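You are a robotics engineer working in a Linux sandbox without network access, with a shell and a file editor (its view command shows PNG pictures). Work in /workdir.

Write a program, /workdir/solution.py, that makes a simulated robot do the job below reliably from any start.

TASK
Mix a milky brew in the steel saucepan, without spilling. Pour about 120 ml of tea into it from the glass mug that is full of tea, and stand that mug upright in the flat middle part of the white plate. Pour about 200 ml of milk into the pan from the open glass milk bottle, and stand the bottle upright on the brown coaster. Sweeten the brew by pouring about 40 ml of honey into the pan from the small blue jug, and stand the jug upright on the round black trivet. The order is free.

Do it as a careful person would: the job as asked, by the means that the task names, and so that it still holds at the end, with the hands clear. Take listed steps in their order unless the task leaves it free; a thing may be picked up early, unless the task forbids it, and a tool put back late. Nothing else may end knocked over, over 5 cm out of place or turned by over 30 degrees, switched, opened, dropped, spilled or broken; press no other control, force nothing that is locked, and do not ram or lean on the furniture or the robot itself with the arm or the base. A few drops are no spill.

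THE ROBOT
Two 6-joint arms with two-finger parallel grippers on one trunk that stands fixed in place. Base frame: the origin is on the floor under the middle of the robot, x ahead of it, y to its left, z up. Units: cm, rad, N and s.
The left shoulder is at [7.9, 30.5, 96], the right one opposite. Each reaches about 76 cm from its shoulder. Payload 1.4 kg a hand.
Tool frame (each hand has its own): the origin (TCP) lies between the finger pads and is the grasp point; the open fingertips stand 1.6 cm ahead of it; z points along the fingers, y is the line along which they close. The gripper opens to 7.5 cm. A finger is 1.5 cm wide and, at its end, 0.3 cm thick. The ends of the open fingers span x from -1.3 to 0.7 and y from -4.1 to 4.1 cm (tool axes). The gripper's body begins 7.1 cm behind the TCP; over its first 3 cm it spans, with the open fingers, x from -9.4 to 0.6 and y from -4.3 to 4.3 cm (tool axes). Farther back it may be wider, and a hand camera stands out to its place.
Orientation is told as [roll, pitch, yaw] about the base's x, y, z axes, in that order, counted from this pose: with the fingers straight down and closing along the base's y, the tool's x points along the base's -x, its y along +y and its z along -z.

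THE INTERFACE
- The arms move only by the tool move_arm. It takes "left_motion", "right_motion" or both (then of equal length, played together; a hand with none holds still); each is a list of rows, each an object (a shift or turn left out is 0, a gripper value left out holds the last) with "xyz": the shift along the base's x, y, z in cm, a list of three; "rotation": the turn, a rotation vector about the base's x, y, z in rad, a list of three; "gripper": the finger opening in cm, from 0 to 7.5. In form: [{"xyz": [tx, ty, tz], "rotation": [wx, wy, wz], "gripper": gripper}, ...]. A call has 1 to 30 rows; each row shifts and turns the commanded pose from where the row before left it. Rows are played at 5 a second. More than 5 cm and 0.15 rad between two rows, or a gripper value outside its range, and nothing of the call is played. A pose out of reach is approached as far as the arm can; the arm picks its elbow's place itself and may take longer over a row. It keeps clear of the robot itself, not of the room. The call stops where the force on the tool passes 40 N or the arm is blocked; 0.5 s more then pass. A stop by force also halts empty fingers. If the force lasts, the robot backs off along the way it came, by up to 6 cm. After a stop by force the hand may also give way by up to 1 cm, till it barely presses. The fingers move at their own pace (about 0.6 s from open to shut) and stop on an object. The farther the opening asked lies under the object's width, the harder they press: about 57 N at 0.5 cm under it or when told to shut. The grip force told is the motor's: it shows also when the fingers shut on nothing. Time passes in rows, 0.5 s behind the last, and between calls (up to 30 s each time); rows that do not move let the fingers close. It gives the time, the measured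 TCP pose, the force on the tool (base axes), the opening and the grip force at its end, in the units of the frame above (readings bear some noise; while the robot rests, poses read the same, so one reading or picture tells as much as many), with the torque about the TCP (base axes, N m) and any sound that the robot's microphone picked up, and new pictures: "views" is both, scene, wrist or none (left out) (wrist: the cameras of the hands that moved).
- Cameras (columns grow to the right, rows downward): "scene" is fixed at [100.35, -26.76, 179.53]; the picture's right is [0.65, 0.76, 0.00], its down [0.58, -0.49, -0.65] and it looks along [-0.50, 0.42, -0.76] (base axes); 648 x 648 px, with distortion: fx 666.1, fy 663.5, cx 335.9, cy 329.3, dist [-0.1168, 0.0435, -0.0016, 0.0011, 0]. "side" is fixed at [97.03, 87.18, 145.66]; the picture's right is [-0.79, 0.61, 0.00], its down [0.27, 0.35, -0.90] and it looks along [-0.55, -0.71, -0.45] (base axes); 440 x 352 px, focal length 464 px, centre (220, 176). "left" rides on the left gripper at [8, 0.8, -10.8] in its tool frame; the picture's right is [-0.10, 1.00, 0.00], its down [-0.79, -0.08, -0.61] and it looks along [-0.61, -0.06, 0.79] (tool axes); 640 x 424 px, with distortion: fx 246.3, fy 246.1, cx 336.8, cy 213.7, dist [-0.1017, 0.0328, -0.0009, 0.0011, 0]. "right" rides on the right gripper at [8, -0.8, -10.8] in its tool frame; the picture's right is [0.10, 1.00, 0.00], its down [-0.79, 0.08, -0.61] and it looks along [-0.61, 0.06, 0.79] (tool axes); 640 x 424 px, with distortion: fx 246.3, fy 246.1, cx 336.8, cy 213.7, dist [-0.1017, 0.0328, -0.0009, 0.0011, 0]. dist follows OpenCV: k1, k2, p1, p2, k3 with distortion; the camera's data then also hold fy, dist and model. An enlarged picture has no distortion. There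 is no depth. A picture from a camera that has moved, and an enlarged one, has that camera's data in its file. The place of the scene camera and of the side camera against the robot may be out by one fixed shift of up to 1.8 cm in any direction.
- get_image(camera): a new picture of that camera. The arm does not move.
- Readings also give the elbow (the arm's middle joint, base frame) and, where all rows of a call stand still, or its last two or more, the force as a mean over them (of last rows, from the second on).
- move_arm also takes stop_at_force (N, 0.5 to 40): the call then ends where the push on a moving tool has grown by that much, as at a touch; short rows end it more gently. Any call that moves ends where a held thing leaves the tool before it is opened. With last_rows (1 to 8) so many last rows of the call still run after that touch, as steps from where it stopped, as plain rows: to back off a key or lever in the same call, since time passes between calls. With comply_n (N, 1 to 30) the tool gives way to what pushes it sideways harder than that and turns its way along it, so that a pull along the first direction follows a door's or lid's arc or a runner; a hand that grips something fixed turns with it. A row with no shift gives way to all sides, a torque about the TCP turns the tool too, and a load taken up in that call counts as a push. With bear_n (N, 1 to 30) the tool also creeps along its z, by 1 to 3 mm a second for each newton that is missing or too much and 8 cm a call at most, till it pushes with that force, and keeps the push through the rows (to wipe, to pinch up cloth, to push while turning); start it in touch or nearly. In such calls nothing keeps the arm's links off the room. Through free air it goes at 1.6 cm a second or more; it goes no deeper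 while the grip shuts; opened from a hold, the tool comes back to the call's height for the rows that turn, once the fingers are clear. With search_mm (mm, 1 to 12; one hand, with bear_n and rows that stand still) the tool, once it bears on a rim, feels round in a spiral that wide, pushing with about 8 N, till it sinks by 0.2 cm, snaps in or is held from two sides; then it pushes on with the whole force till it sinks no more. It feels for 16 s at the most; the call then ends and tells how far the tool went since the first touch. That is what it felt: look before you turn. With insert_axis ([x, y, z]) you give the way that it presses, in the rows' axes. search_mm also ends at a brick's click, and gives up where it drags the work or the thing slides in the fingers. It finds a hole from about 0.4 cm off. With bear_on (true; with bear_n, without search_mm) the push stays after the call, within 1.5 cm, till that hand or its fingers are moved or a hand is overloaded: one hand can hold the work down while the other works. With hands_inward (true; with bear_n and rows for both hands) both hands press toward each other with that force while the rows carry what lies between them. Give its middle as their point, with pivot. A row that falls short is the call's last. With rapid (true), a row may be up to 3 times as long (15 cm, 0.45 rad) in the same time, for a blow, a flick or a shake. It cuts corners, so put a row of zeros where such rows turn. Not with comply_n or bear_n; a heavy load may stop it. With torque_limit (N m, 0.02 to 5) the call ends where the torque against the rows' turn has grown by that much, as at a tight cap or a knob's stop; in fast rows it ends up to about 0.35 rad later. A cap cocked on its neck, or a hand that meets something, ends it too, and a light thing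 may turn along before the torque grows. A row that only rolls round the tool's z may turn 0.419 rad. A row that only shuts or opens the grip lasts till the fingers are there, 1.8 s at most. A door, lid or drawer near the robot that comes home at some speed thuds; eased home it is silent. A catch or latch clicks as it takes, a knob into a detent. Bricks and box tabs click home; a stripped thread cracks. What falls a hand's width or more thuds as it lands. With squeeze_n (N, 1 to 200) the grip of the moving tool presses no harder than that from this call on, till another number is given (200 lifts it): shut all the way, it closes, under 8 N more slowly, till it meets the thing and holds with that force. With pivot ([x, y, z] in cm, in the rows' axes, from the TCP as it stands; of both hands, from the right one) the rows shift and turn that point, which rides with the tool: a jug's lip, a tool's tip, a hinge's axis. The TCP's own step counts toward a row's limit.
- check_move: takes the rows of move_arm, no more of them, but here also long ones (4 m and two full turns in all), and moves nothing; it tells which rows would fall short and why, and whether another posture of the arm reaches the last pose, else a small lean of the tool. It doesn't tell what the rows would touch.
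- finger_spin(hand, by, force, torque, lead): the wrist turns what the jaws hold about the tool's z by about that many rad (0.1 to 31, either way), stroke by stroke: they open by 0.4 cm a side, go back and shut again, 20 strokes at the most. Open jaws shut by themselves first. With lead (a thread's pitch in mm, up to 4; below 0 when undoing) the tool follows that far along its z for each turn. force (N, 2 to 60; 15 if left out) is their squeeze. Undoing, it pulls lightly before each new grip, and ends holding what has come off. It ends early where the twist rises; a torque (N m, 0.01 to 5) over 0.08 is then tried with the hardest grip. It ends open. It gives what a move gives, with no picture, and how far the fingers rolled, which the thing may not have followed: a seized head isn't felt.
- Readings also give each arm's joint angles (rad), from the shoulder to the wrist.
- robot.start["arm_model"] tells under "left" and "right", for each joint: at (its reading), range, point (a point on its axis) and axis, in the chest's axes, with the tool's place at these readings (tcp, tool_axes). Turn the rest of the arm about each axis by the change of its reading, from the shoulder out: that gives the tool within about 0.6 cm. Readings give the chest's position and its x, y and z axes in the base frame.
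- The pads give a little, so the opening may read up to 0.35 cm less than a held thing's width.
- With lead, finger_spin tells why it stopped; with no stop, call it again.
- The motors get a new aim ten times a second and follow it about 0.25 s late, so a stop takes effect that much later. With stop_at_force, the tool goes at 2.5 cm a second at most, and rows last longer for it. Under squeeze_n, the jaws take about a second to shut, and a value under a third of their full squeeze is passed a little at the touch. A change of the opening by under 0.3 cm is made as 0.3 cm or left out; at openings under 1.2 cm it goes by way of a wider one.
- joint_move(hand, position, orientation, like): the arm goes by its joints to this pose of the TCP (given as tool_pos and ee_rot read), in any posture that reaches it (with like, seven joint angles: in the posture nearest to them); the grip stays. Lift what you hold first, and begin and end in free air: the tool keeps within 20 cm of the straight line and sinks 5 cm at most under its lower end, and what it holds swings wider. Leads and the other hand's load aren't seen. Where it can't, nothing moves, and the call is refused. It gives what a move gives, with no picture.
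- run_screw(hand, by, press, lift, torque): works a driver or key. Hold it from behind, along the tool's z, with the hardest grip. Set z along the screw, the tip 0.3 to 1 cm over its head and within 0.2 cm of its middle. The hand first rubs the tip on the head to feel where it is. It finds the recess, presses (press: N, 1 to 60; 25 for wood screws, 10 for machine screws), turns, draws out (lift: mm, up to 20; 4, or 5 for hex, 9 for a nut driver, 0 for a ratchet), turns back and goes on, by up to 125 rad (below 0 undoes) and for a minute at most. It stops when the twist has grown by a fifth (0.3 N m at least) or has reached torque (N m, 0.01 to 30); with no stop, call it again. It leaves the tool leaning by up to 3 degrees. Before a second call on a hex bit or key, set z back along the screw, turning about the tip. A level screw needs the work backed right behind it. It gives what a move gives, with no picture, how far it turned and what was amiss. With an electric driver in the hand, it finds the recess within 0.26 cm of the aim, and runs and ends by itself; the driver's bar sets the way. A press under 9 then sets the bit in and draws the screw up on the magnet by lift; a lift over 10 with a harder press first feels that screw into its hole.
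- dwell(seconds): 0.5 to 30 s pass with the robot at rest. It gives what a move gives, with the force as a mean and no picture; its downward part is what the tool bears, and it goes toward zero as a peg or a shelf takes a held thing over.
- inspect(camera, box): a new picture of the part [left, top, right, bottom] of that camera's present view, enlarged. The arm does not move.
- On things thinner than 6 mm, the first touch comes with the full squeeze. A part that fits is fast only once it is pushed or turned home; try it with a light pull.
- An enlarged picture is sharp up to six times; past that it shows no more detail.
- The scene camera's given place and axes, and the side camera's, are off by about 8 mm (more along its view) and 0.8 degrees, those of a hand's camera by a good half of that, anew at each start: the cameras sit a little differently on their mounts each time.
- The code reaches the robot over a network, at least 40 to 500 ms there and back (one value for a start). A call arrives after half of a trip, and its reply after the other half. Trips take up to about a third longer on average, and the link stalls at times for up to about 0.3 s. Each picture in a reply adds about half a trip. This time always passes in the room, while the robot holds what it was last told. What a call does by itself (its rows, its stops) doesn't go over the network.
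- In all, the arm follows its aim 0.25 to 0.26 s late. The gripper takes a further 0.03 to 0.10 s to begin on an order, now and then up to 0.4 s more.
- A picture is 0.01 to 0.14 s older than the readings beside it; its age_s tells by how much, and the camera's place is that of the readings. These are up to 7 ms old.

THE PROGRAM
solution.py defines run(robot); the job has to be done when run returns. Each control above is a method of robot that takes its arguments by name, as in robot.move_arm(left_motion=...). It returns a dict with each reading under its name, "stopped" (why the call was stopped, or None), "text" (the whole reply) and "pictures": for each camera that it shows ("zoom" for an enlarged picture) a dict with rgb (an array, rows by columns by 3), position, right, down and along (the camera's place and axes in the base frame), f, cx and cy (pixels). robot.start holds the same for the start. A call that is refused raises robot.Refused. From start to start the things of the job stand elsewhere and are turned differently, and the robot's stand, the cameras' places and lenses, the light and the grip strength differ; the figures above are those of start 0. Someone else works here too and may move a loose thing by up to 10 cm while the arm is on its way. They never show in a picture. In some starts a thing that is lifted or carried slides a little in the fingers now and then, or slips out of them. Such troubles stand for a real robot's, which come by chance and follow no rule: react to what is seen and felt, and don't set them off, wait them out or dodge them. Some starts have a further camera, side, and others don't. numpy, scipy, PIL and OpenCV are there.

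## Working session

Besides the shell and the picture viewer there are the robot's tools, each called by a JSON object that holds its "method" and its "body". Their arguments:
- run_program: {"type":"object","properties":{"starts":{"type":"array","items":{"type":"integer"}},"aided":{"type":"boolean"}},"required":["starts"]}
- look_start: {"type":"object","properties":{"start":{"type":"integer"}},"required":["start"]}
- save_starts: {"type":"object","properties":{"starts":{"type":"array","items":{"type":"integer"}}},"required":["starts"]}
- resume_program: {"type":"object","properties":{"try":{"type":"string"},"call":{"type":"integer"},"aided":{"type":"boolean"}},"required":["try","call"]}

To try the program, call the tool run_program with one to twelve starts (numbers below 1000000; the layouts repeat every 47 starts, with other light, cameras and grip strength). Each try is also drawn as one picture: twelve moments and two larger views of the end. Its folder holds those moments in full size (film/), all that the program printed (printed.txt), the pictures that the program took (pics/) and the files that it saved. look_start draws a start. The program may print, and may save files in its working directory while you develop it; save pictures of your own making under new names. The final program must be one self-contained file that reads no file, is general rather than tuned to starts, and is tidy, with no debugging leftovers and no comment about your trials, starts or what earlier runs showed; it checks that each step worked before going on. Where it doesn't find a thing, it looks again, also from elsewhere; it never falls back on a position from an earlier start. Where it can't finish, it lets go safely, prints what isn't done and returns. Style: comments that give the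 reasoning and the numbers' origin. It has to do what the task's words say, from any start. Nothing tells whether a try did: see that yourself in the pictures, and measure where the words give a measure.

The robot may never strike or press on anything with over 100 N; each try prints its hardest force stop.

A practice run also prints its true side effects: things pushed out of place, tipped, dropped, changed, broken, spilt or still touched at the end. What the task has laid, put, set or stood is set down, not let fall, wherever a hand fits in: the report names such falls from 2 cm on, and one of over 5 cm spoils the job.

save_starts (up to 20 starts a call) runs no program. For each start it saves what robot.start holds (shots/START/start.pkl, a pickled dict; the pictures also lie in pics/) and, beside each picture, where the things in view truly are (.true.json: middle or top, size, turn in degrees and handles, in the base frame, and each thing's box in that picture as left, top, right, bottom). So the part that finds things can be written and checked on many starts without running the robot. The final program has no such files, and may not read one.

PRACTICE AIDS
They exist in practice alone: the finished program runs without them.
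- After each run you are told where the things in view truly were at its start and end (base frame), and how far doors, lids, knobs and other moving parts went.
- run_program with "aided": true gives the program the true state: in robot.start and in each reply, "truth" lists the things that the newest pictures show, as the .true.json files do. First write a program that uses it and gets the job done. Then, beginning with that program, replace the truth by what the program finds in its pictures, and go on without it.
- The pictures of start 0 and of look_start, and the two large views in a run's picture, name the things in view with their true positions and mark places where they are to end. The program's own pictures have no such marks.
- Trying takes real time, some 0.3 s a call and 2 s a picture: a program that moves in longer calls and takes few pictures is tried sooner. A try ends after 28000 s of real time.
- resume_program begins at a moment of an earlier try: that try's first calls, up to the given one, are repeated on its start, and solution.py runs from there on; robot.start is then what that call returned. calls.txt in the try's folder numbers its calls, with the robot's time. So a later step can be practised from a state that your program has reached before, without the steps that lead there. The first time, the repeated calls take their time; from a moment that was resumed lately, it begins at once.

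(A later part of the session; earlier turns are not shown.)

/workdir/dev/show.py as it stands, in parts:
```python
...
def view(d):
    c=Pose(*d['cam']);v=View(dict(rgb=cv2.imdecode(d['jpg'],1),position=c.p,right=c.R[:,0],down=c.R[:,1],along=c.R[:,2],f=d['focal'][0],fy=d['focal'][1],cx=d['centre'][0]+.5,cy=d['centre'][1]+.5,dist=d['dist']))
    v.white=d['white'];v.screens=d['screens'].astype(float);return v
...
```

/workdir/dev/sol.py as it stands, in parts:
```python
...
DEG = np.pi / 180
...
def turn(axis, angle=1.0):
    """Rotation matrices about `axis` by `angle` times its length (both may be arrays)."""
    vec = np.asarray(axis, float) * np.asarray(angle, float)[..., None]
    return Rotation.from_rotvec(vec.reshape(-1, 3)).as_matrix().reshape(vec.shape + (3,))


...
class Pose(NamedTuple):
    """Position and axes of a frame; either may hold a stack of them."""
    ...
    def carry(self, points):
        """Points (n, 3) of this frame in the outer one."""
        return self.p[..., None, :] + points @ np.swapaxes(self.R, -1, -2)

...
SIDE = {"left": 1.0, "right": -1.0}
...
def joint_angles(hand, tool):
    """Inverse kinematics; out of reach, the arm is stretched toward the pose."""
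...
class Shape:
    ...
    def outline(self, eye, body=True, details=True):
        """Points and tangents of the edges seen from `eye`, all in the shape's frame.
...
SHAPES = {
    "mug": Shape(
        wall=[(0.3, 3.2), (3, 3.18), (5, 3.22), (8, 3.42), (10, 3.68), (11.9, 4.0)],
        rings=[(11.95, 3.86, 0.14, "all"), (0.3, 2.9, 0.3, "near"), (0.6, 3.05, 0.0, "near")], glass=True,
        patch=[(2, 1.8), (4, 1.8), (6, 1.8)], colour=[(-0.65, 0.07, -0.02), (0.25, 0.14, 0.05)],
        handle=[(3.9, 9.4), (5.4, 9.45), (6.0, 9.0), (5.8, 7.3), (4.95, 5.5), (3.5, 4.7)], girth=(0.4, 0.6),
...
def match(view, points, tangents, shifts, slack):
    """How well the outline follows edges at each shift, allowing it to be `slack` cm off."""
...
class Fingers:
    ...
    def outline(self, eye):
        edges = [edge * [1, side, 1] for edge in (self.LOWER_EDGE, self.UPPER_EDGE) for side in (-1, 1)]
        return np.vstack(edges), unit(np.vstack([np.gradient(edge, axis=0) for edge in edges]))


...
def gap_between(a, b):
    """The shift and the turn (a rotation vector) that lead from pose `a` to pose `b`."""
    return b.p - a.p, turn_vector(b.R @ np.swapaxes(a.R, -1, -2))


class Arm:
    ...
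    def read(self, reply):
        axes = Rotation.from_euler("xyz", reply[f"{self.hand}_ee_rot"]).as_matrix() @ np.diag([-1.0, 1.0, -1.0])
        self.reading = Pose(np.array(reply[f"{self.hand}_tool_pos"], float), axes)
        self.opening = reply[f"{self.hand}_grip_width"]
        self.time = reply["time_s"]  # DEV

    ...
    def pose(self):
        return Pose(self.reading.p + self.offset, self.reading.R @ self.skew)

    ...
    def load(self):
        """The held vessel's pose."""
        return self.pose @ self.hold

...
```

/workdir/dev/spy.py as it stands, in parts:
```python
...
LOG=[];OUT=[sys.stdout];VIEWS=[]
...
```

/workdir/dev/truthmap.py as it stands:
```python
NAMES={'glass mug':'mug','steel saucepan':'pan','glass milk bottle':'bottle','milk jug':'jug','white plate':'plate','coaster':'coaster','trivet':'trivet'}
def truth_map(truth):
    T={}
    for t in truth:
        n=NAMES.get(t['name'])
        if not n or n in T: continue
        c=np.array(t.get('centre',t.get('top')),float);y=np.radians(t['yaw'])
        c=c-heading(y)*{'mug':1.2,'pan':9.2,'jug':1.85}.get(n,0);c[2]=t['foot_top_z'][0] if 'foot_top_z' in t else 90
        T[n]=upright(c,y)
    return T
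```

```bash
cd /workdir/dev; export OMP_NUM_THREADS=1 OPENBLAS_NUM_THREADS=1; cat > t61.py <<'E'
import sys,pickle,glob,numpy as np
from sol import *
np.set_printoptions(precision=1,suppress=True,linewidth=200)
def rd(r,h): return Pose(np.array(r[h+'_tool_pos'],float),Rotation.from_euler("xyz", r[f"{h}_ee_rot"]).as_matrix() @ np.diag([-1.0, 1.0, -1.0]))
out=[]
for run in sorted(glob.glob('/workdir/runs/0[23][0-9]_start*')):
    if int(run.split('/')[-1][:3])<27: continue
    try: LOG,V=pickle.load(open(f'{run}/log.pkl','rb'))
    except Exception: continue
    s=int(run.split('start')[-1])
    st=pickle.load(open(f'/workdir/shots/{s}/start.pkl','rb'))
    cmd={h:rd(st,h) for h in SIDE};prev=dict(cmd);ok={h:True for h in SIDE};t=0
    for i,(k,kw,r) in enumerate(LOG):
        if k!='move_arm': continue
        h='left' if 'left_motion' in kw else 'right'
        rows=kw[h+'_motion'];c=cmd[h];c0=c
        for x in rows:
            c=Pose(c.p+x.get('xyz',[0,0,0]),turn(np.array(x.get('rotation',[0,0,0]),float))@c.R)
        now=rd(r,h)
        blocked=bool(r['stopped']) and 'blocked' in r['stopped']
        ref=prev[h] if blocked else now
        d,w=gap_between(ref,c)
        out.append(dict(run=run.split('/')[-1],i=i+1,h=h,n=len(rows),blocked=blocked,gap=np.linalg.norm(d),ang=np.linalg.norm(w)/DEG,ok=ok[h],cm=np.linalg.norm(c.p-c0.p),moved=np.linalg.norm(now.p-prev[h].p),q=joint_angles(h,now)/DEG,qc=joint_angles(h,c)/DEG,txt=r['stopped'],w=r[h+'_grip_width'],p=now.p))
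        cmd[h]=c;prev[h]=now
        if r['stopped'] or 'out of reach' in r['text']: cmd[h]=now;ok[h]=False
pickle.dump(out,open('/tmp/t61.pkl','wb'))
f=lambda x:print(x['run'],x['i'],x['h'][0],x['n'],'gap %.1f %.1f cmd %.1f moved %.2f'%(x['gap'],x['ang'],x['cm'],x['moved']),x['ok'],x['q'],x['qc']-x['q'],x['p'],(x['txt'] or '')[:18])
for x in out:
    if x['blocked']: f(x)
print('free, hardly moved, large gap')
for x in sorted([x for x in out if not x['blocked'] and x['ok'] and x['moved']<0.1],key=lambda x:-x['gap'])[:10]: f(x)
print('free with swing>50')
for x in sorted([x for x in out if not x['blocked'] and x['ok']],key=lambda x:x['q'][0]*SIDE[x['h']])[:14]: f(x)
E
python3 t61.py
```

```text
027_start1 130 r 9 gap 8.9 26.8 cmd 3.1 moved 1.04 True [ 37.5  26.2  94.6 -32.6   3.8 -15.5] [  0.4  -3.3  -1.2 -10.9   0.3  -0.5] [ 56.4   5.8 108.8] stopped in row 9 (
027_start10 239 r 5 gap 7.5 11.2 cmd 1.7 moved 0.66 True [ 36.7  37.1  58.4  21.7 -11.7  -3.1] [-0.3 -3.6 -2.1 -6.8 -0.8  0.2] [ 53.8   9.6 105.9] stopped in row 5 (
028_start17 381 r 6 gap 2.6 12.0 cmd 2.4 moved 2.15 True [ 44.3  40.   51.1  40.3 -40.3 -34.6] [ 0.3 -0.2 -4.9 -2.6 -2.3 -0.8] [ 40.9  16.5 104.7] stopped in row 6 (
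030_start18 142 l 3 gap 6.1 11.7 cmd 0.5 moved 3.33 True [ -5.2  13.8 107.7 -24.4   7.8  -8.1] [  0.3  -3.3  -1.4 -12.1   0.3  -1.1] [ 60.9  22.1 106.7] stopped in row 3 (
030_start30 336 l 16 gap 11.3 73.4 cmd 11.1 moved 12.06 True [ 2.5 12.6 93.3 26.5 -9.5 83.4] [ -0.3  -5.1  -2.5 -14.3  -3.    2.9] [ 55.3  39.2 104.9] stopped in row 16 
030_start30 339 l 4 gap 4.5 13.0 cmd 0.7 moved 4.30 False [ 7.5 12.4 85.  29.3 30.2 26.8] [  2.5  -6.1   2.5 -14.   12.8   4.1] [ 55.1  29.7 107.8] stopped in row 4 (
030_start30 345 l 4 gap 3.3 3.5 cmd 0.4 moved 4.65 False [ 7.5 14.2 82.4 31.7 30.9 27.8] [ 0.  -5.7 -1.  -6.1  2.3  0.6] [ 55.4  29.6 107.6] stopped in row 4 (
030_start30 350 l 6 gap 5.2 6.2 cmd 2.1 moved 3.14 False [ 7.5 13.6 83.  31.3 30.5 27.7] [-0.1 -5.4 -1.5 -6.3  2.3  0.4] [ 55.2  29.8 107.7] stopped in row 6 (
030_start30 419 l 5 gap 3.7 4.0 cmd 1.4 moved 4.16 False [ 8.9 14.4 82.6 31.2 31.7 28.5] [-0.4 -5.2 -1.2 -6.   1.7  0.6] [ 55.5  30.8 107.5] stopped in row 5 (
030_start30 431 l 16 gap 10.7 72.2 cmd 11.1 moved 12.45 False [ 3.1 12.8 94.3 24.1 -8.4 84.2] [ -3.   -4.    4.4 -17.7 -13.4  -4.4] [ 55.8  39.5 104.7] stopped in row 16 
031_start51 158 r 4 gap 7.2 9.2 cmd 0.5 moved 2.50 True [57.4 52.  54.1 -0.8  1.   0.5] [ 0.1 -3.6 -2.  -8.9  0.2  0.2] [ 44.   28.8 100.7] stopped in row 4 (
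031_start51 162 r 6 gap 5.6 6.6 cmd 2.6 moved 0.74 False [57.3 52.6 53.   0.1  0.8  0.7] [ 0.  -3.9  1.  -6.2 -0.3 -0.1] [ 44.   28.9 100.5] stopped in row 6 (
031_start51 164 r 6 gap 3.7 6.2 cmd 3.7 moved 0.60 False [57.3 52.7 54.8 -2.8  0.6  0.6] [ 0.1 -2.9  0.3 -2.6  0.2 -0.1] [ 44.1  29.1 100. ] stopped in row 6 (
031_start51 212 r 7 gap 6.8 8.0 cmd 3.2 moved 0.48 False [57.  50.8 57.4 -3.7 -0.3 -0.8] [ 0.2 -3.5 -0.8 -5.3  0.3  0.1] [ 43.9  28.5 100.5] stopped in row 7 (
free, hardly moved, large gap
027_start53 356 l 4 gap 6.6 12.2 cmd 0.5 moved 0.05 True [ -9.1  22.2  56.4  46.7 -26.4 -18.4] [-0.3 -3.7 -1.9 -6.3 -2.7 -0.3] [ 57.4  27.9 114.5] 
027_start1 126 r 3 gap 6.2 9.6 cmd 0.2 moved 0.05 True [ 37.2  29.7  76.9  -5.2   3.1 -12.9] [ 0.3 -3.  -0.7 -6.   0.6 -0.3] [ 57.2   6.5 108.7] 
030_start39 402 r 4 gap 6.2 11.8 cmd 0.2 moved 0.05 True [ 15.8  11.4  84.4  22.2 -32.  -15.2] [ 0.1 -2.2 -2.4 -7.  -1.6  0. ] [ 51.7  -8.9 111.2] 
027_start1 124 r 3 gap 6.1 9.5 cmd 0.2 moved 0.08 True [ 37.1  30.5  73.7  -0.5   3.  -12.3] [ 0.3 -2.7 -1.  -5.8  0.6 -0.5] [ 57.2   6.5 108.7] 
027_start10 362 l 4 gap 6.0 10.9 cmd 0.7 moved 0.09 True [-22.7  30.1  47.2  51.8 -29.6 -19.2] [-0.1 -3.3 -2.1 -5.6 -1.8  0.4] [ 57.3  16.1 112.6] 
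028_start1 349 l 4 gap 6.0 11.5 cmd 0.1 moved 0.02 True [-31.2  42.2  22.4  65.  -25.8 -22. ] [-0.3 -2.5 -3.  -6.  -1.8  0.2] [ 55.6   6.7 113.6] 
027_start1 122 r 3 gap 6.0 9.8 cmd 0.2 moved 0.07 True [ 37.1  31.8  69.7   4.5   3.  -12.2] [ 0.2 -2.9 -0.4 -6.5  0.4 -0.4] [ 57.3   6.5 108.7] 
027_start53 372 l 4 gap 5.8 10.4 cmd 0.3 moved 0.05 True [-15.4  20.   59.2  47.8 -31.6 -22. ] [-0.1 -3.  -2.5 -4.6 -2.4  0. ] [ 55.6  23.9 114.6] 
027_start10 336 l 4 gap 5.7 11.0 cmd 0.0 moved 0.04 True [-22.6  28.5  49.7  49.6 -29.9 -19.4] [ 0.  -1.7 -3.3 -6.  -1.7  0.2] [ 57.3  16.2 112.9] 
027_start4 121 l 3 gap 5.6 9.5 cmd 0.2 moved 0.07 True [-1.3 14.4 94.9 -7.3  2.3  7.8] [-0.1 -2.4 -0.9 -6.1  0.1  0.6] [ 62.3  28.7 109.9] 
free with swing>50
030_start39 453 r 17 gap 0.6 0.6 cmd 11.3 moved 10.74 True [81.7 28.6 69.6 36.4 57.5 42.1] [ 0.1 -0.9  0.4  0.1  0.4  0.1] [ 25.7  18.5 106.1] 
027_start10 155 r 5 gap 0.3 0.8 cmd 1.1 moved 1.89 True [79.1 52.8 32.7 81.6 73.9 75.8] [ 0.1 -1.8  3.  -3.   0.4 -1.3] [ 29.9  15.8 104. ] 
027_start10 156 r 4 gap 0.9 0.6 cmd 0.4 moved 0.96 True [79.1 50.4 39.6 75.8 74.  74. ] [ 0.1 -0.6 -0.6  0.7  0.4 -0.1] [ 29.9  15.9 103. ] 
027_start10 153 r 5 gap 1.2 1.3 cmd 4.1 moved 5.35 True [79.1 52.  38.3 78.4 73.5 75.7] [ 0.1 -0.6 -1.3  0.1  0.4 -0.6] [ 29.9  15.7 102.1] 
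027_start10 151 r 24 gap 0.2 0.5 cmd 42.9 moved 42.95 True [78.9 57.  17.  85.9 73.5 75. ] [ 0.2  1.6 -2.7  1.5  0.4  0.1] [ 30.2  16.7 107.3] 
027_start10 72 r 5 gap 0.4 0.6 cmd 4.0 moved 4.36 True [78.8 37.5 55.8 56.4 73.9 58.2] [ 0.2 -0.  -0.3 -0.2  0.5 -0.3] [ 30.1  14.9 106.8] 
027_start10 71 r 13 gap 0.7 0.9 cmd 9.5 moved 9.13 True [78.8 37.  66.7 46.3 73.9 57.9] [ 0.2 -0.6 -0.1 -0.1  0.5  0. ] [ 30.2  15.  102.5] 
030_start41 267 r 22 gap 0.3 0.6 cmd 36.8 moved 36.60 True [77.4 35.  57.6 86.2 71.4 88.3] [ 0.1  0.2  0.3 -0.9  0.5 -0.3] [ 29.2   7.9 105.7] 
027_start10 158 r 6 gap 0.5 0.7 cmd 2.3 moved 1.94 True [77.2 38.5 63.6 52.3 72.5 68.8] [-0.2 -0.9  0.5 -0.3 -0.3 -0.1] [ 31.1  14.8 101.9] 
030_start38 70 r 13 gap 0.8 1.0 cmd 9.5 moved 9.17 True [77.2 33.4 77.3 22.5 63.1 43. ] [ 0.1 -0.6 -0.6  1.1  0.5  0.8] [ 30.7  17.9 100.6] 
030_start38 151 r 26 gap 0.3 0.5 cmd 46.3 moved 45.94 True [77.1 32.6 75.2 26.4 63.1 44.4] [ 0.2  0.7 -0.5  0.   0.4 -0.1] [ 30.6  17.6 101.8] 
027_start10 159 r 4 gap 0.4 0.9 cmd 0.2 moved 0.19 True [77.  38.3 64.2 51.4 72.1 68.5] [-0.2  0.  -1.4  2.1 -0.6  1.3] [ 31.3  14.8 101.8] 
028_start12 123 r 4 gap 0.6 0.1 cmd 0.4 moved 0.44 True [76.7 38.7 76.9 -5.4 68.9 16.9] [ 0.2  0.9 -0.6 -0.1  0.2  0.2] [ 33.4  20.4 102.4] 
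030_start40 344 r 24 gap 0.3 0.3 cmd 42.9 moved 42.63 True [76.6 46.7 38.7 72.9 69.5 66.3] [ 0.3  0.3  0.2 -0.1  0.4  0.4] [ 31.3  15.2 105.6] 
```

```bash
cd /workdir/runs; grep -l "not where it was" 0[23]*/out.txt; grep -h "not where it was" 0[23]*/out.txt | sort | uniq -c; grep -h "^shut.* mug\|^shut again mug" 0[23]*/out.txt | awk '{print $NF}' | sort -n | uniq -c | tr '\n' ';'; echo; grep -h "^hold mug" 0[23]*/out.txt | awk '{printf "%.1f\n", $NF}' | sort -n | uniq -c | tr '\n' ';'; cat ../dev/show.py
```

```text
024_start2/out.txt
024_start6/out.txt
025_start10/out.txt
025_start4/out.txt
025_start6/out.txt
026_start0/out.txt
026_start1/out.txt
026_start53/out.txt
026_start8/out.txt
027_start1/out.txt
027_start53/out.txt
027_start8/out.txt
030_start18/out.txt
030_start28/out.txt
030_start32/out.txt
030_start36/out.txt
031_start52/out.txt
      1     raise Trouble(f"not where it was: {', '.join(moved)}")
      1 <run_path>.Trouble: not where it was: coaster
      3 Trouble: not where it was: bottle
      7 Trouble: not where it was: coaster
      1 Trouble: not where it was: mug
     26 Trouble: not where it was: pan
      1 Trouble: not where it was: plate, coaster
      1 not where it was: bottle
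      3 not where it was: coaster
      1 not where it was: coaster, bottle
      9 not where it was: jug
      1 not where it was: mug
      1 not where it was: mug, jug
      1 not where it was: pan
      1 not where it was: pan, coaster
      1 not where it was: pan, mug
     24 0.0;      1 6.65;      1 6.71;      1 6.75;      1 6.77;      2 6.8;      1 6.82;      2 6.86;      1 6.87;      1 6.88;      2 6.9;      3 6.94;      2 6.95;      2 6.96;      1 6.97;      2 6.99;      2 7.0;      4 7.02;      2 7.03;      1 7.04;      1 7.05;      3 7.06;      2 7.07;      2 7.08;      3 7.09;      2 7.1;      2 7.11;      1 7.12;      1 7.13;      2 7.18;      1 7.19;      1 7.21;      1 7.34;      1 7.38;      1 7.41;
      4 6.5;      4 6.6;     19 6.7;     29 6.8;     92 6.9;    125 7.0;    106 7.1;     31 7.2;     17 7.3;     24 7.4;from sol import *
import pickle,sys,glob
np.set_printoptions(precision=2,suppress=True,linewidth=200)
def last(s): return sorted(glob.glob(f'/workdir/runs/*_start{s}'))[-1] if str(s).isdigit() else sorted(glob.glob(f'/workdir/runs/{s}*'),key=len)[0]
def logs(s): return pickle.load(open(last(s)+'/log.pkl','rb'))
def view(d):
    c=Pose(*d['cam']);v=View(dict(rgb=cv2.imdecode(d['jpg'],1),position=c.p,right=c.R[:,0],down=c.R[:,1],along=c.R[:,2],f=d['focal'][0],fy=d['focal'][1],cx=d['centre'][0]+.5,cy=d['centre'][1]+.5,dist=d['dist']))
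    v.white=d['white'];v.screens=d['screens'].astype(float);return v
def dots(im,v,P,col,r=1.2):
    for u in v.project(P):
        if np.abs(u).max()<3000: cv2.circle(im,(int(u[0]*16),int(u[1]*16)),int(r*16),col,-1,cv2.LINE_AA,4)
def drawn(v,items=(),marks=None):
    im=v.rgb[:,:,::-1].copy()
    for n,p in items:
        P,_=seen_outline(v,SHAPES[n],p);ok=v.sees(P);dots(im,v,P[ok],(0,255,0));dots(im,v,P[~ok],(0,0,255),.8)
    if marks is not None: dots(im,v,np.array(marks),(255,255,0),1)
    return im[::-1,::-1].copy() if v.camera.R[2,1]>0.05 else im
def sheet(items,cols=4,w=480,out='/workdir/viz/m.png'):
    from mont import montage
    montage([(t,im[:,:,::-1]) for t,im in items],out,cols,w)
def pic(d,over=True): return drawn(view(d),[(d['name'],Pose(*d['pose']))] if over and d['pose'] is not None else [],d.get('marks') if over else None)
if __name__=='__main__':
    items=[]
    for s in sys.argv[1].split(','):
        L,V=logs(s);sel=sys.argv[2] if len(sys.argv)>2 else ''
        if sel=='?': print([(i,d['tag'],d['name']) for i,d in enumerate(V)]);continue
        idx=eval(sel) if sel[:1] in '[r' and sel[:2]!='re' and sel[:2]!='ri' and sel else [i for i,d in enumerate(V) if __import__('re').search(sel,f"{d['tag']} {d['name']}")]
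        items+=[(f"{s}/{i} {V[i]['tag']}",pic(V[i],len(sys.argv)<6)) for i in idx if i<len(V)]
    if items: sheet(items[:40],*[int(a) for a in sys.argv[3:5]])
```

```bash
cd /workdir/runs; grep -E "^shut.* mug 7\.[234]" 0[23]*/out.txt; grep -E "^hold mug.* 7\.[34]" 0[23]*/out.txt | awk -F: '{print $1}' | uniq -c; cat ../dev/th.py; grep -E "^(shut|hold mug|Trouble|doubt|  found|errand)" 030_start36/out.txt | head -40 | cut -c1-150
```

```text
027_start8/out.txt:shut mug 7.34
028_start14/out.txt:shut mug 7.21
028_start8/out.txt:shut mug 7.38
029_start8/out.txt:shut mug 7.41
     10 027_start8/out.txt
      9 028_start8/out.txt
      7 029_start8/out.txt
     13 031_start52/out.txt
from show import *
exec(open('truthmap.py').read())
def raw(L,call,n):
    for t in L[call-1][2].get('truth') or []:
        if NAMES.get(t['name'])==n: return t
if __name__=='__main__':
  for r in sys.argv[1].split(','):
    L,V=logs(r);n=sys.argv[2];print(r);h0=None;lw=None
    for i,d in enumerate(V):
        if d['name']==n and d['tag']=='hold':
            t=raw(L,d['call'],n);p=Pose(*d['pose']);tool=Pose(*d['tool'])
            if t is None: continue
            if h0 is None: h0=tool.inverse()@p
            q=tool@h0;c=q.carry(np.array([[{'mug':1.2,'jug':1.85}.get(n,0),0,SHAPES[n].height/2]]))[0]
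            fwd=np.cross(tool.R[:,1],q.R[:,2]);B=np.c_[fwd,tool.R[:,1],q.R[:,2]]
            print(' ',i,'#',d['call'],'w',d['w'],'true-first (fwd,side,up)',(np.array(t['centre'])-c)@B,'est up',round((p.p-q.p)@q.R[:,2],2),'tilt',t['tilt'],round(np.arccos(min(1,p.R[2,2]))/DEG),'yaw',round(t['yaw']-azimuth_of(p.R[:,0])/DEG))
errand jug 1.52 left 8.9 True [38.57  7.83 90.  ]
doubt mug scene 0.87 [ 0.11  0.95 -0.  ] 0.71
  found (array([0.08, 0.07, 0.  ]), -4) 0.82
shut jug 5.99
doubt bottle side 0.57 [0.05 0.09 0.  ] 0.66
  found (array([0.02, 0.03, 0.  ]), 11) 0.65
doubt mug scene 0.82 [0.18 0.95 0.  ] 0.82
  found (array([ 0.21, -0.07,  0.  ]), -5) 0.84
doubt bottle scene 0.2 [ 0.09 -0.06 -0.  ] 0.42
  found (array([0., 0., 0.]), 0) 0.2
doubt bottle side 0.57 [0.04 0.07 0.  ] 0.66
  found (array([0.02, 0.02, 0.  ]), 11) 0.66
doubt bottle side 0.55 [0.01 0.07 0.  ] 0.66
  found (array([0., 0., 0.]), 0) 0.56
errand jug 2.06 right 8.4 False None
doubt mug side 0.63 [-0.21  0.44  0.  ] 0.96
  found (array([ 0.16, -0.2 ,  0.  ]), -4) 0.86
shut jug 6.1
doubt mug side 0.64 [-0.03  0.02 -0.  ] 0.96
  found (array([ 0.13, -0.16,  0.  ]), -3) 0.83
errand mug 0.76 right 6.0 False [38.57 -4.17 90.  ]
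shut mug 7.06
hold mug -0.06 [0.72 0.59] 7.06
hold mug -0.12 [0.65 0.57] 7.06
hold mug -0.12 [0.66 0.58] 7.06
hold mug -0.12 [0.54 0.49] 7.06
errand mug 1.56 left 6.0 True [38.57 -4.17 90.  ]
shut mug 6.94
hold mug 0.06 [0.52 0.3 ] 6.94
hold mug 0.06 [0.44 0.38] 6.94
hold mug 0.06 [0.44 0.39] 6.94
doubt bottle side 0.58 [0.01 0.2  0.  ] 0.66
  found (array([0.02, 0.05, 0.  ]), 11) 0.68
hold mug 0.09 [0.4  0.25] 6.94
hold mug 0.09 [0.38 0.26] 6.94
hold mug 0.09 [0.4  0.23] 6.92
hold mug 0.09 [0.38 0.25] 6.92
hold mug 0.09 [0.39 0.26] 6.92
doubt bottle side 0.58 [0.03 0.1  0.  ] 0.66
  found (array([0.01, 0.06, 0.  ]), 11) 0.68
```

```bash
cd /workdir/dev; export OMP_NUM_THREADS=1 OPENBLAS_NUM_THREADS=1; python3 th.py 029_start8,031_start52 mug | cut -c1-140; grep -E "^(errand mug|aim|home|shut|plumb)" ../runs/029_start8/out.txt | cut -c1-120 | head -20; grep -E "^(Trouble|doubt coaster|  found|errand)" ../runs/030_start28/out.txt ../runs/030_start32/out.txt ../runs/030_start36/out.txt | grep -A1 "coaster" | cut -c1-150 | head -30
```

```text
029_start8
  67 # 212 w 7.41 true-first (fwd,side,up) [0.66 0.52 0.05] est up -0.0 tilt 0 0 yaw -7
  68 # 215 w 7.4 true-first (fwd,side,up) [ 0.58  0.69 -0.31] est up 0.06 tilt 2 2 yaw -8
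  69 # 216 w 7.4 true-first (fwd,side,up) [ 0.58  0.69 -0.31] est up 0.06 tilt 2 2 yaw -8
  70 # 224 w 7.4 true-first (fwd,side,up) [-0.67  0.45  0.1 ] est up 0.21 tilt 2 0 yaw -7
  72 # 228 w 7.4 true-first (fwd,side,up) [-0.43  0.06  0.15] est up 0.24 tilt 2 1 yaw -7
  74 # 236 w 7.4 true-first (fwd,side,up) [-0.23 -0.13  0.16] est up 0.24 tilt 2 1 yaw -7
  76 # 243 w 7.4 true-first (fwd,side,up) [-0.23 -0.1   0.14] est up 0.24 tilt 2 1 yaw -7
031_start52
  23 # 74 w 6.65 true-first (fwd,side,up) [ 0.52 -0.01 -0.07] est up -0.0 tilt 0 0 yaw 1
  24 # 77 w 6.65 true-first (fwd,side,up) [ 0.38  0.07 -0.38] est up 0.03 tilt 1 1 yaw 1
  25 # 78 w 6.65 true-first (fwd,side,up) [ 0.38  0.07 -0.38] est up 0.03 tilt 1 1 yaw 1
  26 # 82 w 6.65 true-first (fwd,side,up) [ 0.4   0.09 -0.1 ] est up 0.0 tilt 1 1 yaw 0
  33 # 120 w 6.9 true-first (fwd,side,up) [-0.66  0.11 -0.35] est up -0.48 tilt 0 0 yaw 1
  34 # 123 w 6.9 true-first (fwd,side,up) [-0.78  0.06 -0.57] est up -0.48 tilt 1 1 yaw 1
  35 # 124 w 6.9 true-first (fwd,side,up) [-0.78  0.06 -0.57] est up -0.48 tilt 1 1 yaw 1
  38 # 135 w 7.42 true-first (fwd,side,up) [ 0.14 -0.98 -4.84] est up -0.81 tilt 6 0 yaw 3
  41 # 140 w 7.42 true-first (fwd,side,up) [ 1.58  2.32 -4.49] est up -0.81 tilt 1 1 yaw 2
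  43 # 149 w 7.42 true-first (fwd,side,up) [ 1.6   2.28 -4.42] est up -0.81 tilt 1 1 yaw 2
  45 # 150 w 7.42 true-first (fwd,side,up) [ 1.6   2.28 -4.52] est up -0.81 tilt 1 1 yaw 2
  53 # 170 w 7.42 true-first (fwd,side,up) [ 0.13  3.29 -4.64] est up -0.81 tilt 3 1 yaw 2
  55 # 179 w 7.4 true-first (fwd,side,up) [-0.29  3.07 -4.86] est up 0.03 tilt 2 5 yaw 3
  59 # 189 w 7.39 true-first (fwd,side,up) [-0.05  2.92 -4.56] est up 0.03 tilt 1 3 yaw 2
  61 # 198 w 7.36 true-first (fwd,side,up) [-0.3   3.06 -4.76] est up 0.03 tilt 3 6 yaw 2
  65 # 208 w 7.34 true-first (fwd,side,up) [ 0.07  2.94 -4.52] est up 0.33 tilt 1 3 yaw 2
  67 # 217 w 7.33 true-first (fwd,side,up) [-0.21  3.22 -4.78] est up 0.33 tilt 1 6 yaw 2
  84 # 239 w 7.33 true-first (fwd,side,up) [ 2.61  1.58 -3.56] est up -0.03 tilt 2 5 yaw 1
  103 # 263 w 7.33 true-first (fwd,side,up) [ 2.62  1.58 -3.54] est up 0.09 tilt 2 5 yaw 1
  122 # 287 w 7.32 true-first (fwd,side,up) [ 2.65  1.52 -3.54] est up 0.09 tilt 2 4 yaw 1
aim [ 0.21 -0.58 -0.32] [2.25 1.72] -2.440612879767738 0.72
home [ 0.16 -0.16 -0.04] [0.09 0.01] 0.74
home [-0.13 -0.   -0.02] [-0.21 -0.06] 0.64
home [ 0.1   0.06 -0.2 ] [0.29 0.28] 0.73
home [-0.18 -0.07  0.09] [0.06 0.12] 0.75
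home [ 0.02 -0.09 -0.06] [ 0.05 -0.1 ] 0.69
home [0.02 0.01 0.46] [0.15 0.05] 0.57
shut bottle 7.11
aim [ 0.01 -0.82 -0.18] [3.2 1.4] -2.49768972959588 0.56
home [ 0.09  0.05 -0.05] [-0.02 -0.17] 0.61
home [-0.04  0.2  -0.09] [-0.38 -0.4 ] 0.61
home [ 0.1   0.03 -0.18] [ 0.12 -0.47] 0.64
home [-0.07  0.14  0.  ] [ 0.25 -0.5 ] 0.69
home [-0.13 -0.03  0.14] [ 0.56 -0.17] 0.7
home [-0.14 -0.03  0.12] [0.27 0.44] 0.61
shut bottle 7.11
errand mug 1.92 right 6.0 True None
aim [-0.5  -0.18  0.25] [1.63 0.48] 3.999652957146079 0.76
home [-0.01  0.15 -0.17] [0.03 0.02] 0.72
home [-0.22 -0.25 -0.29] [-0.17 -0.11] 0.68
../runs/030_start32/out.txt:doubt coaster side 0.79 [ 0.5 -1.  -0. ] 0.83
../runs/030_start32/out.txt:  found (array([ 0.35, -1.26,  0.  ]), 0) 0.87
../runs/030_start32/out.txt:Trouble: not where it was: coaster
../runs/030_start32/out.txt:doubt coaster scene 0.9 [-0.36  1.06  0.  ] 1.0
../runs/030_start32/out.txt:  found (array([-0.36,  1.26,  0.  ]), 0) 0.89
../runs/030_start32/out.txt:Trouble: not where it was: coaster
../runs/030_start32/out.txt:errand mug 0.98 left 6.0 True [42.65 -4.95 90.  ]
--
../runs/030_start32/out.txt:doubt coaster scene 0.91 [ 0.64 -0.31  0.  ] 0.65
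../runs/030_start32/out.txt:  found (array([ 0.71, -0.11,  0.  ]), 0) 0.88
../runs/030_start32/out.txt:doubt coaster scene 0.9 [ 0.77 -0.4   0.  ] 0.61
../runs/030_start32/out.txt:  found (array([ 0.87, -0.2 ,  0.  ]), 0) 0.86
--
../runs/030_start36/out.txt:doubt coaster scene 0.68 [0.26 0.17 0.  ] 0.63
../runs/030_start36/out.txt:  found (array([0.1 , 0.04, 0.  ]), 0) 0.62
--
../runs/030_start36/out.txt:doubt coaster scene 0.4 [ 0.54 -0.18  0.  ] 1.0
../runs/030_start36/out.txt:  found None 0.41
--
../runs/030_start36/out.txt:doubt coaster scene 0.27 [-0.29 -0.56 -0.  ] 1.0
../runs/030_start36/out.txt:  found None 0.37
```

```bash
cd /workdir/dev; export OMP_NUM_THREADS=1 OPENBLAS_NUM_THREADS=1; python3 show.py 031_start52 "[35,38,41,55,84,24]" 3 560
```

```text
(no output)
```

View /workdir/viz/m.png

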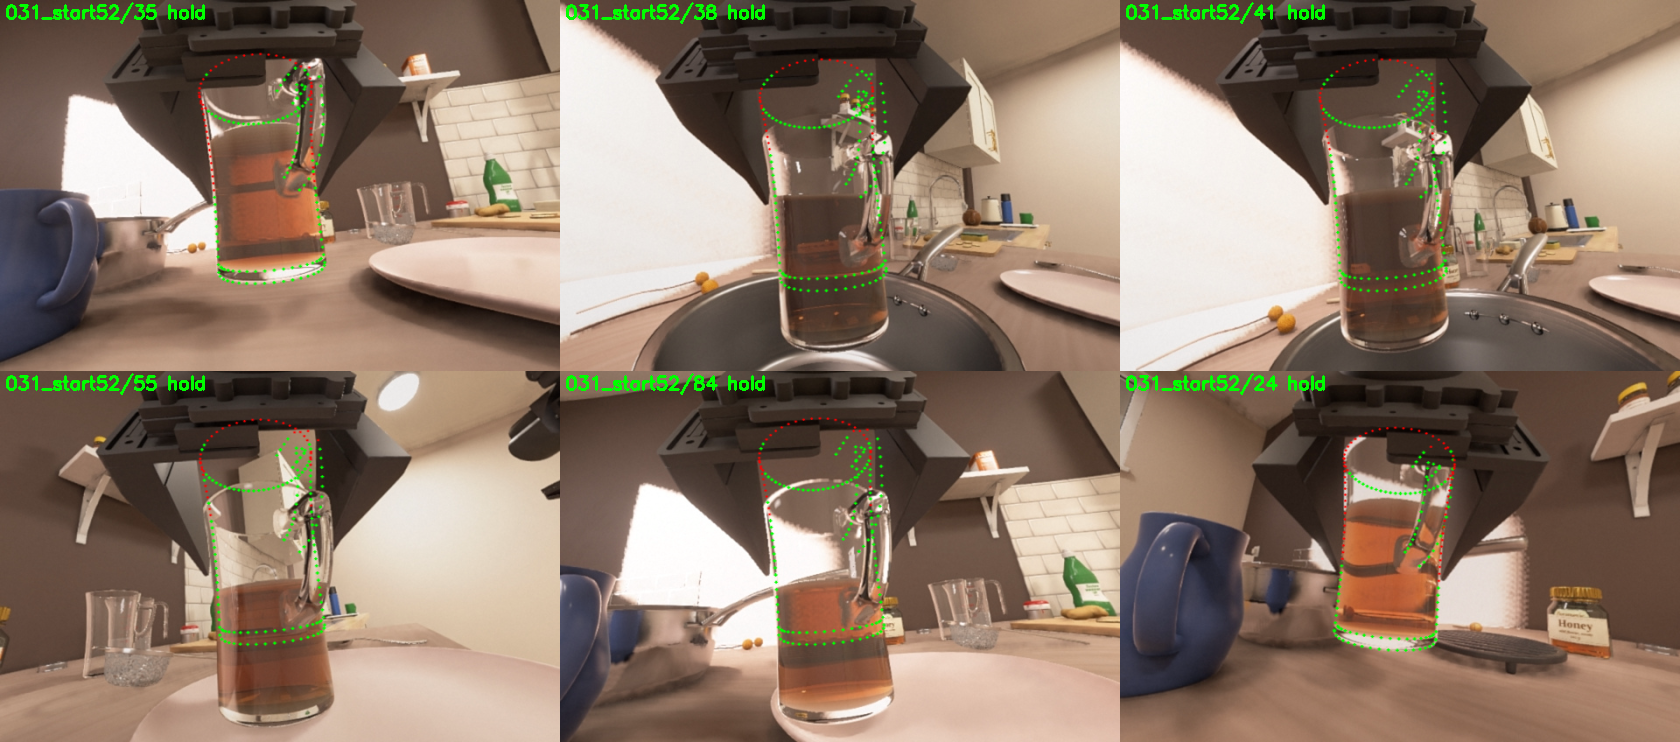

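```bash
cd /workdir/dev; export OMP_NUM_THREADS=1 OPENBLAS_NUM_THREADS=1; cat > t62.py <<'E'
from show import *
exec(open('truthmap.py').read())
S=SHAPES['mug'];res=[]
for run in sorted(glob.glob('/workdir/runs/0[23][0-9]_start*')):
    if int(run.split('/')[-1][:3])<27: continue
    try: L,V=pickle.load(open(f'{run}/log.pkl','rb'))
    except Exception: continue
    for i,d in enumerate(V):
        if d['tag']=='hold' and d['name']=='mug':
            v=view(d);pose=Pose(*d['pose']);tool=Pose(*d['tool']);h=(tool.p-pose.p)@pose.R[:,2]
            points,tangents=S.outline((v.eye-pose.p)@pose.R)
            foot=(points[:,2]<1.4)&(np.abs(tangents[:,2])<0.5)
            drops=np.arange(-0.9,11.6-h,0.03)
            sc=match(v,pose.carry(points[foot]),tangents[foot]@pose.R.T,-drops[:,None]*pose.R[:,2],0.05)
            near=drops<2
            res.append((run.split('/')[-1],i,round(h,1),d['w'],sc[near].max(),drops[sc[near].argmax()],sc[~near].max(),drops[~near][sc[~near].argmax()]))
print(len(res))
for r in sorted(res,key=lambda r:r[4]-r[6])[:32]: print(*r[:4],'near %.2f at %.2f far %.2f at %.2f'%r[4:])
print(np.percentile([r[4] for r in res],[1,5,25,50]))
E
python3 t62.py
```

```text
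349
031_start52 41 6.0 7.42 near 0.09 at 1.71 far 0.48 at 2.88
031_start52 55 5.1 7.4 near 0.14 at 0.00 far 0.44 at 3.84
031_start52 43 6.0 7.42 near 0.10 at 1.98 far 0.39 at 2.85
031_start52 45 6.0 7.42 near 0.10 at 1.98 far 0.39 at 2.88
031_start52 122 5.1 7.32 near 0.16 at 0.57 far 0.45 at 3.75
031_start52 103 5.1 7.33 near 0.18 at 0.00 far 0.46 at 3.81
031_start52 53 6.0 7.42 near 0.08 at -0.90 far 0.36 at 2.82
031_start52 84 5.2 7.33 near 0.19 at 0.00 far 0.45 at 3.69
031_start52 59 5.1 7.39 near 0.15 at -0.30 far 0.40 at 3.72
031_start52 38 6.0 7.42 near 0.21 at 0.00 far 0.47 at 3.12
031_start52 65 4.8 7.34 near 0.14 at 0.00 far 0.37 at 3.99
031_start52 61 5.1 7.36 near 0.13 at 0.09 far 0.36 at 3.75
031_start52 67 4.8 7.33 near 0.14 at 0.36 far 0.36 at 3.93
030_start32 100 6.0 6.99 near 0.34 at -0.03 far 0.13 at 3.84
027_start10 76 5.7 6.93 near 0.32 at 0.00 far 0.09 at 3.15
027_start10 73 5.7 6.94 near 0.33 at 0.03 far 0.07 at 2.58
028_start15 69 5.8 7.06 near 0.42 at 0.00 far 0.16 at 3.93
029_start8 74 6.4 7.4 near 0.34 at 0.36 far 0.07 at 2.16
028_start15 67 5.8 7.06 near 0.43 at 0.00 far 0.15 at 3.81
027_start10 62 5.7 6.94 near 0.38 at 0.00 far 0.09 at 2.19
028_start15 61 5.9 7.07 near 0.41 at 0.00 far 0.11 at 3.93
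027_start10 69 5.7 6.94 near 0.51 at 0.00 far 0.22 at 2.10
027_start53 87 5.8 7.06 near 0.47 at 0.00 far 0.18 at 2.82
029_start8 70 6.4 7.4 near 0.33 at -0.03 far 0.02 at 2.01
027_start53 85 5.8 7.06 near 0.48 at 0.00 far 0.17 at 2.82
029_start8 72 6.4 7.4 near 0.32 at 0.33 far 0.01 at 2.01
027_start53 82 5.8 7.08 near 0.47 at -0.03 far 0.16 at 2.97
027_start53 79 5.9 7.08 near 0.46 at 0.00 far 0.15 at 2.82
029_start8 76 6.4 7.4 near 0.35 at 0.81 far 0.02 at 2.01
027_start10 64 5.7 6.94 near 0.53 at 0.00 far 0.21 at 2.07
028_start15 65 5.9 7.07 near 0.43 at 0.00 far 0.10 at 3.93
030_start38 80 6.1 7.03 near 0.34 at 0.00 far 0.00 at 2.85
[0.12 0.34 0.5  0.58]
```

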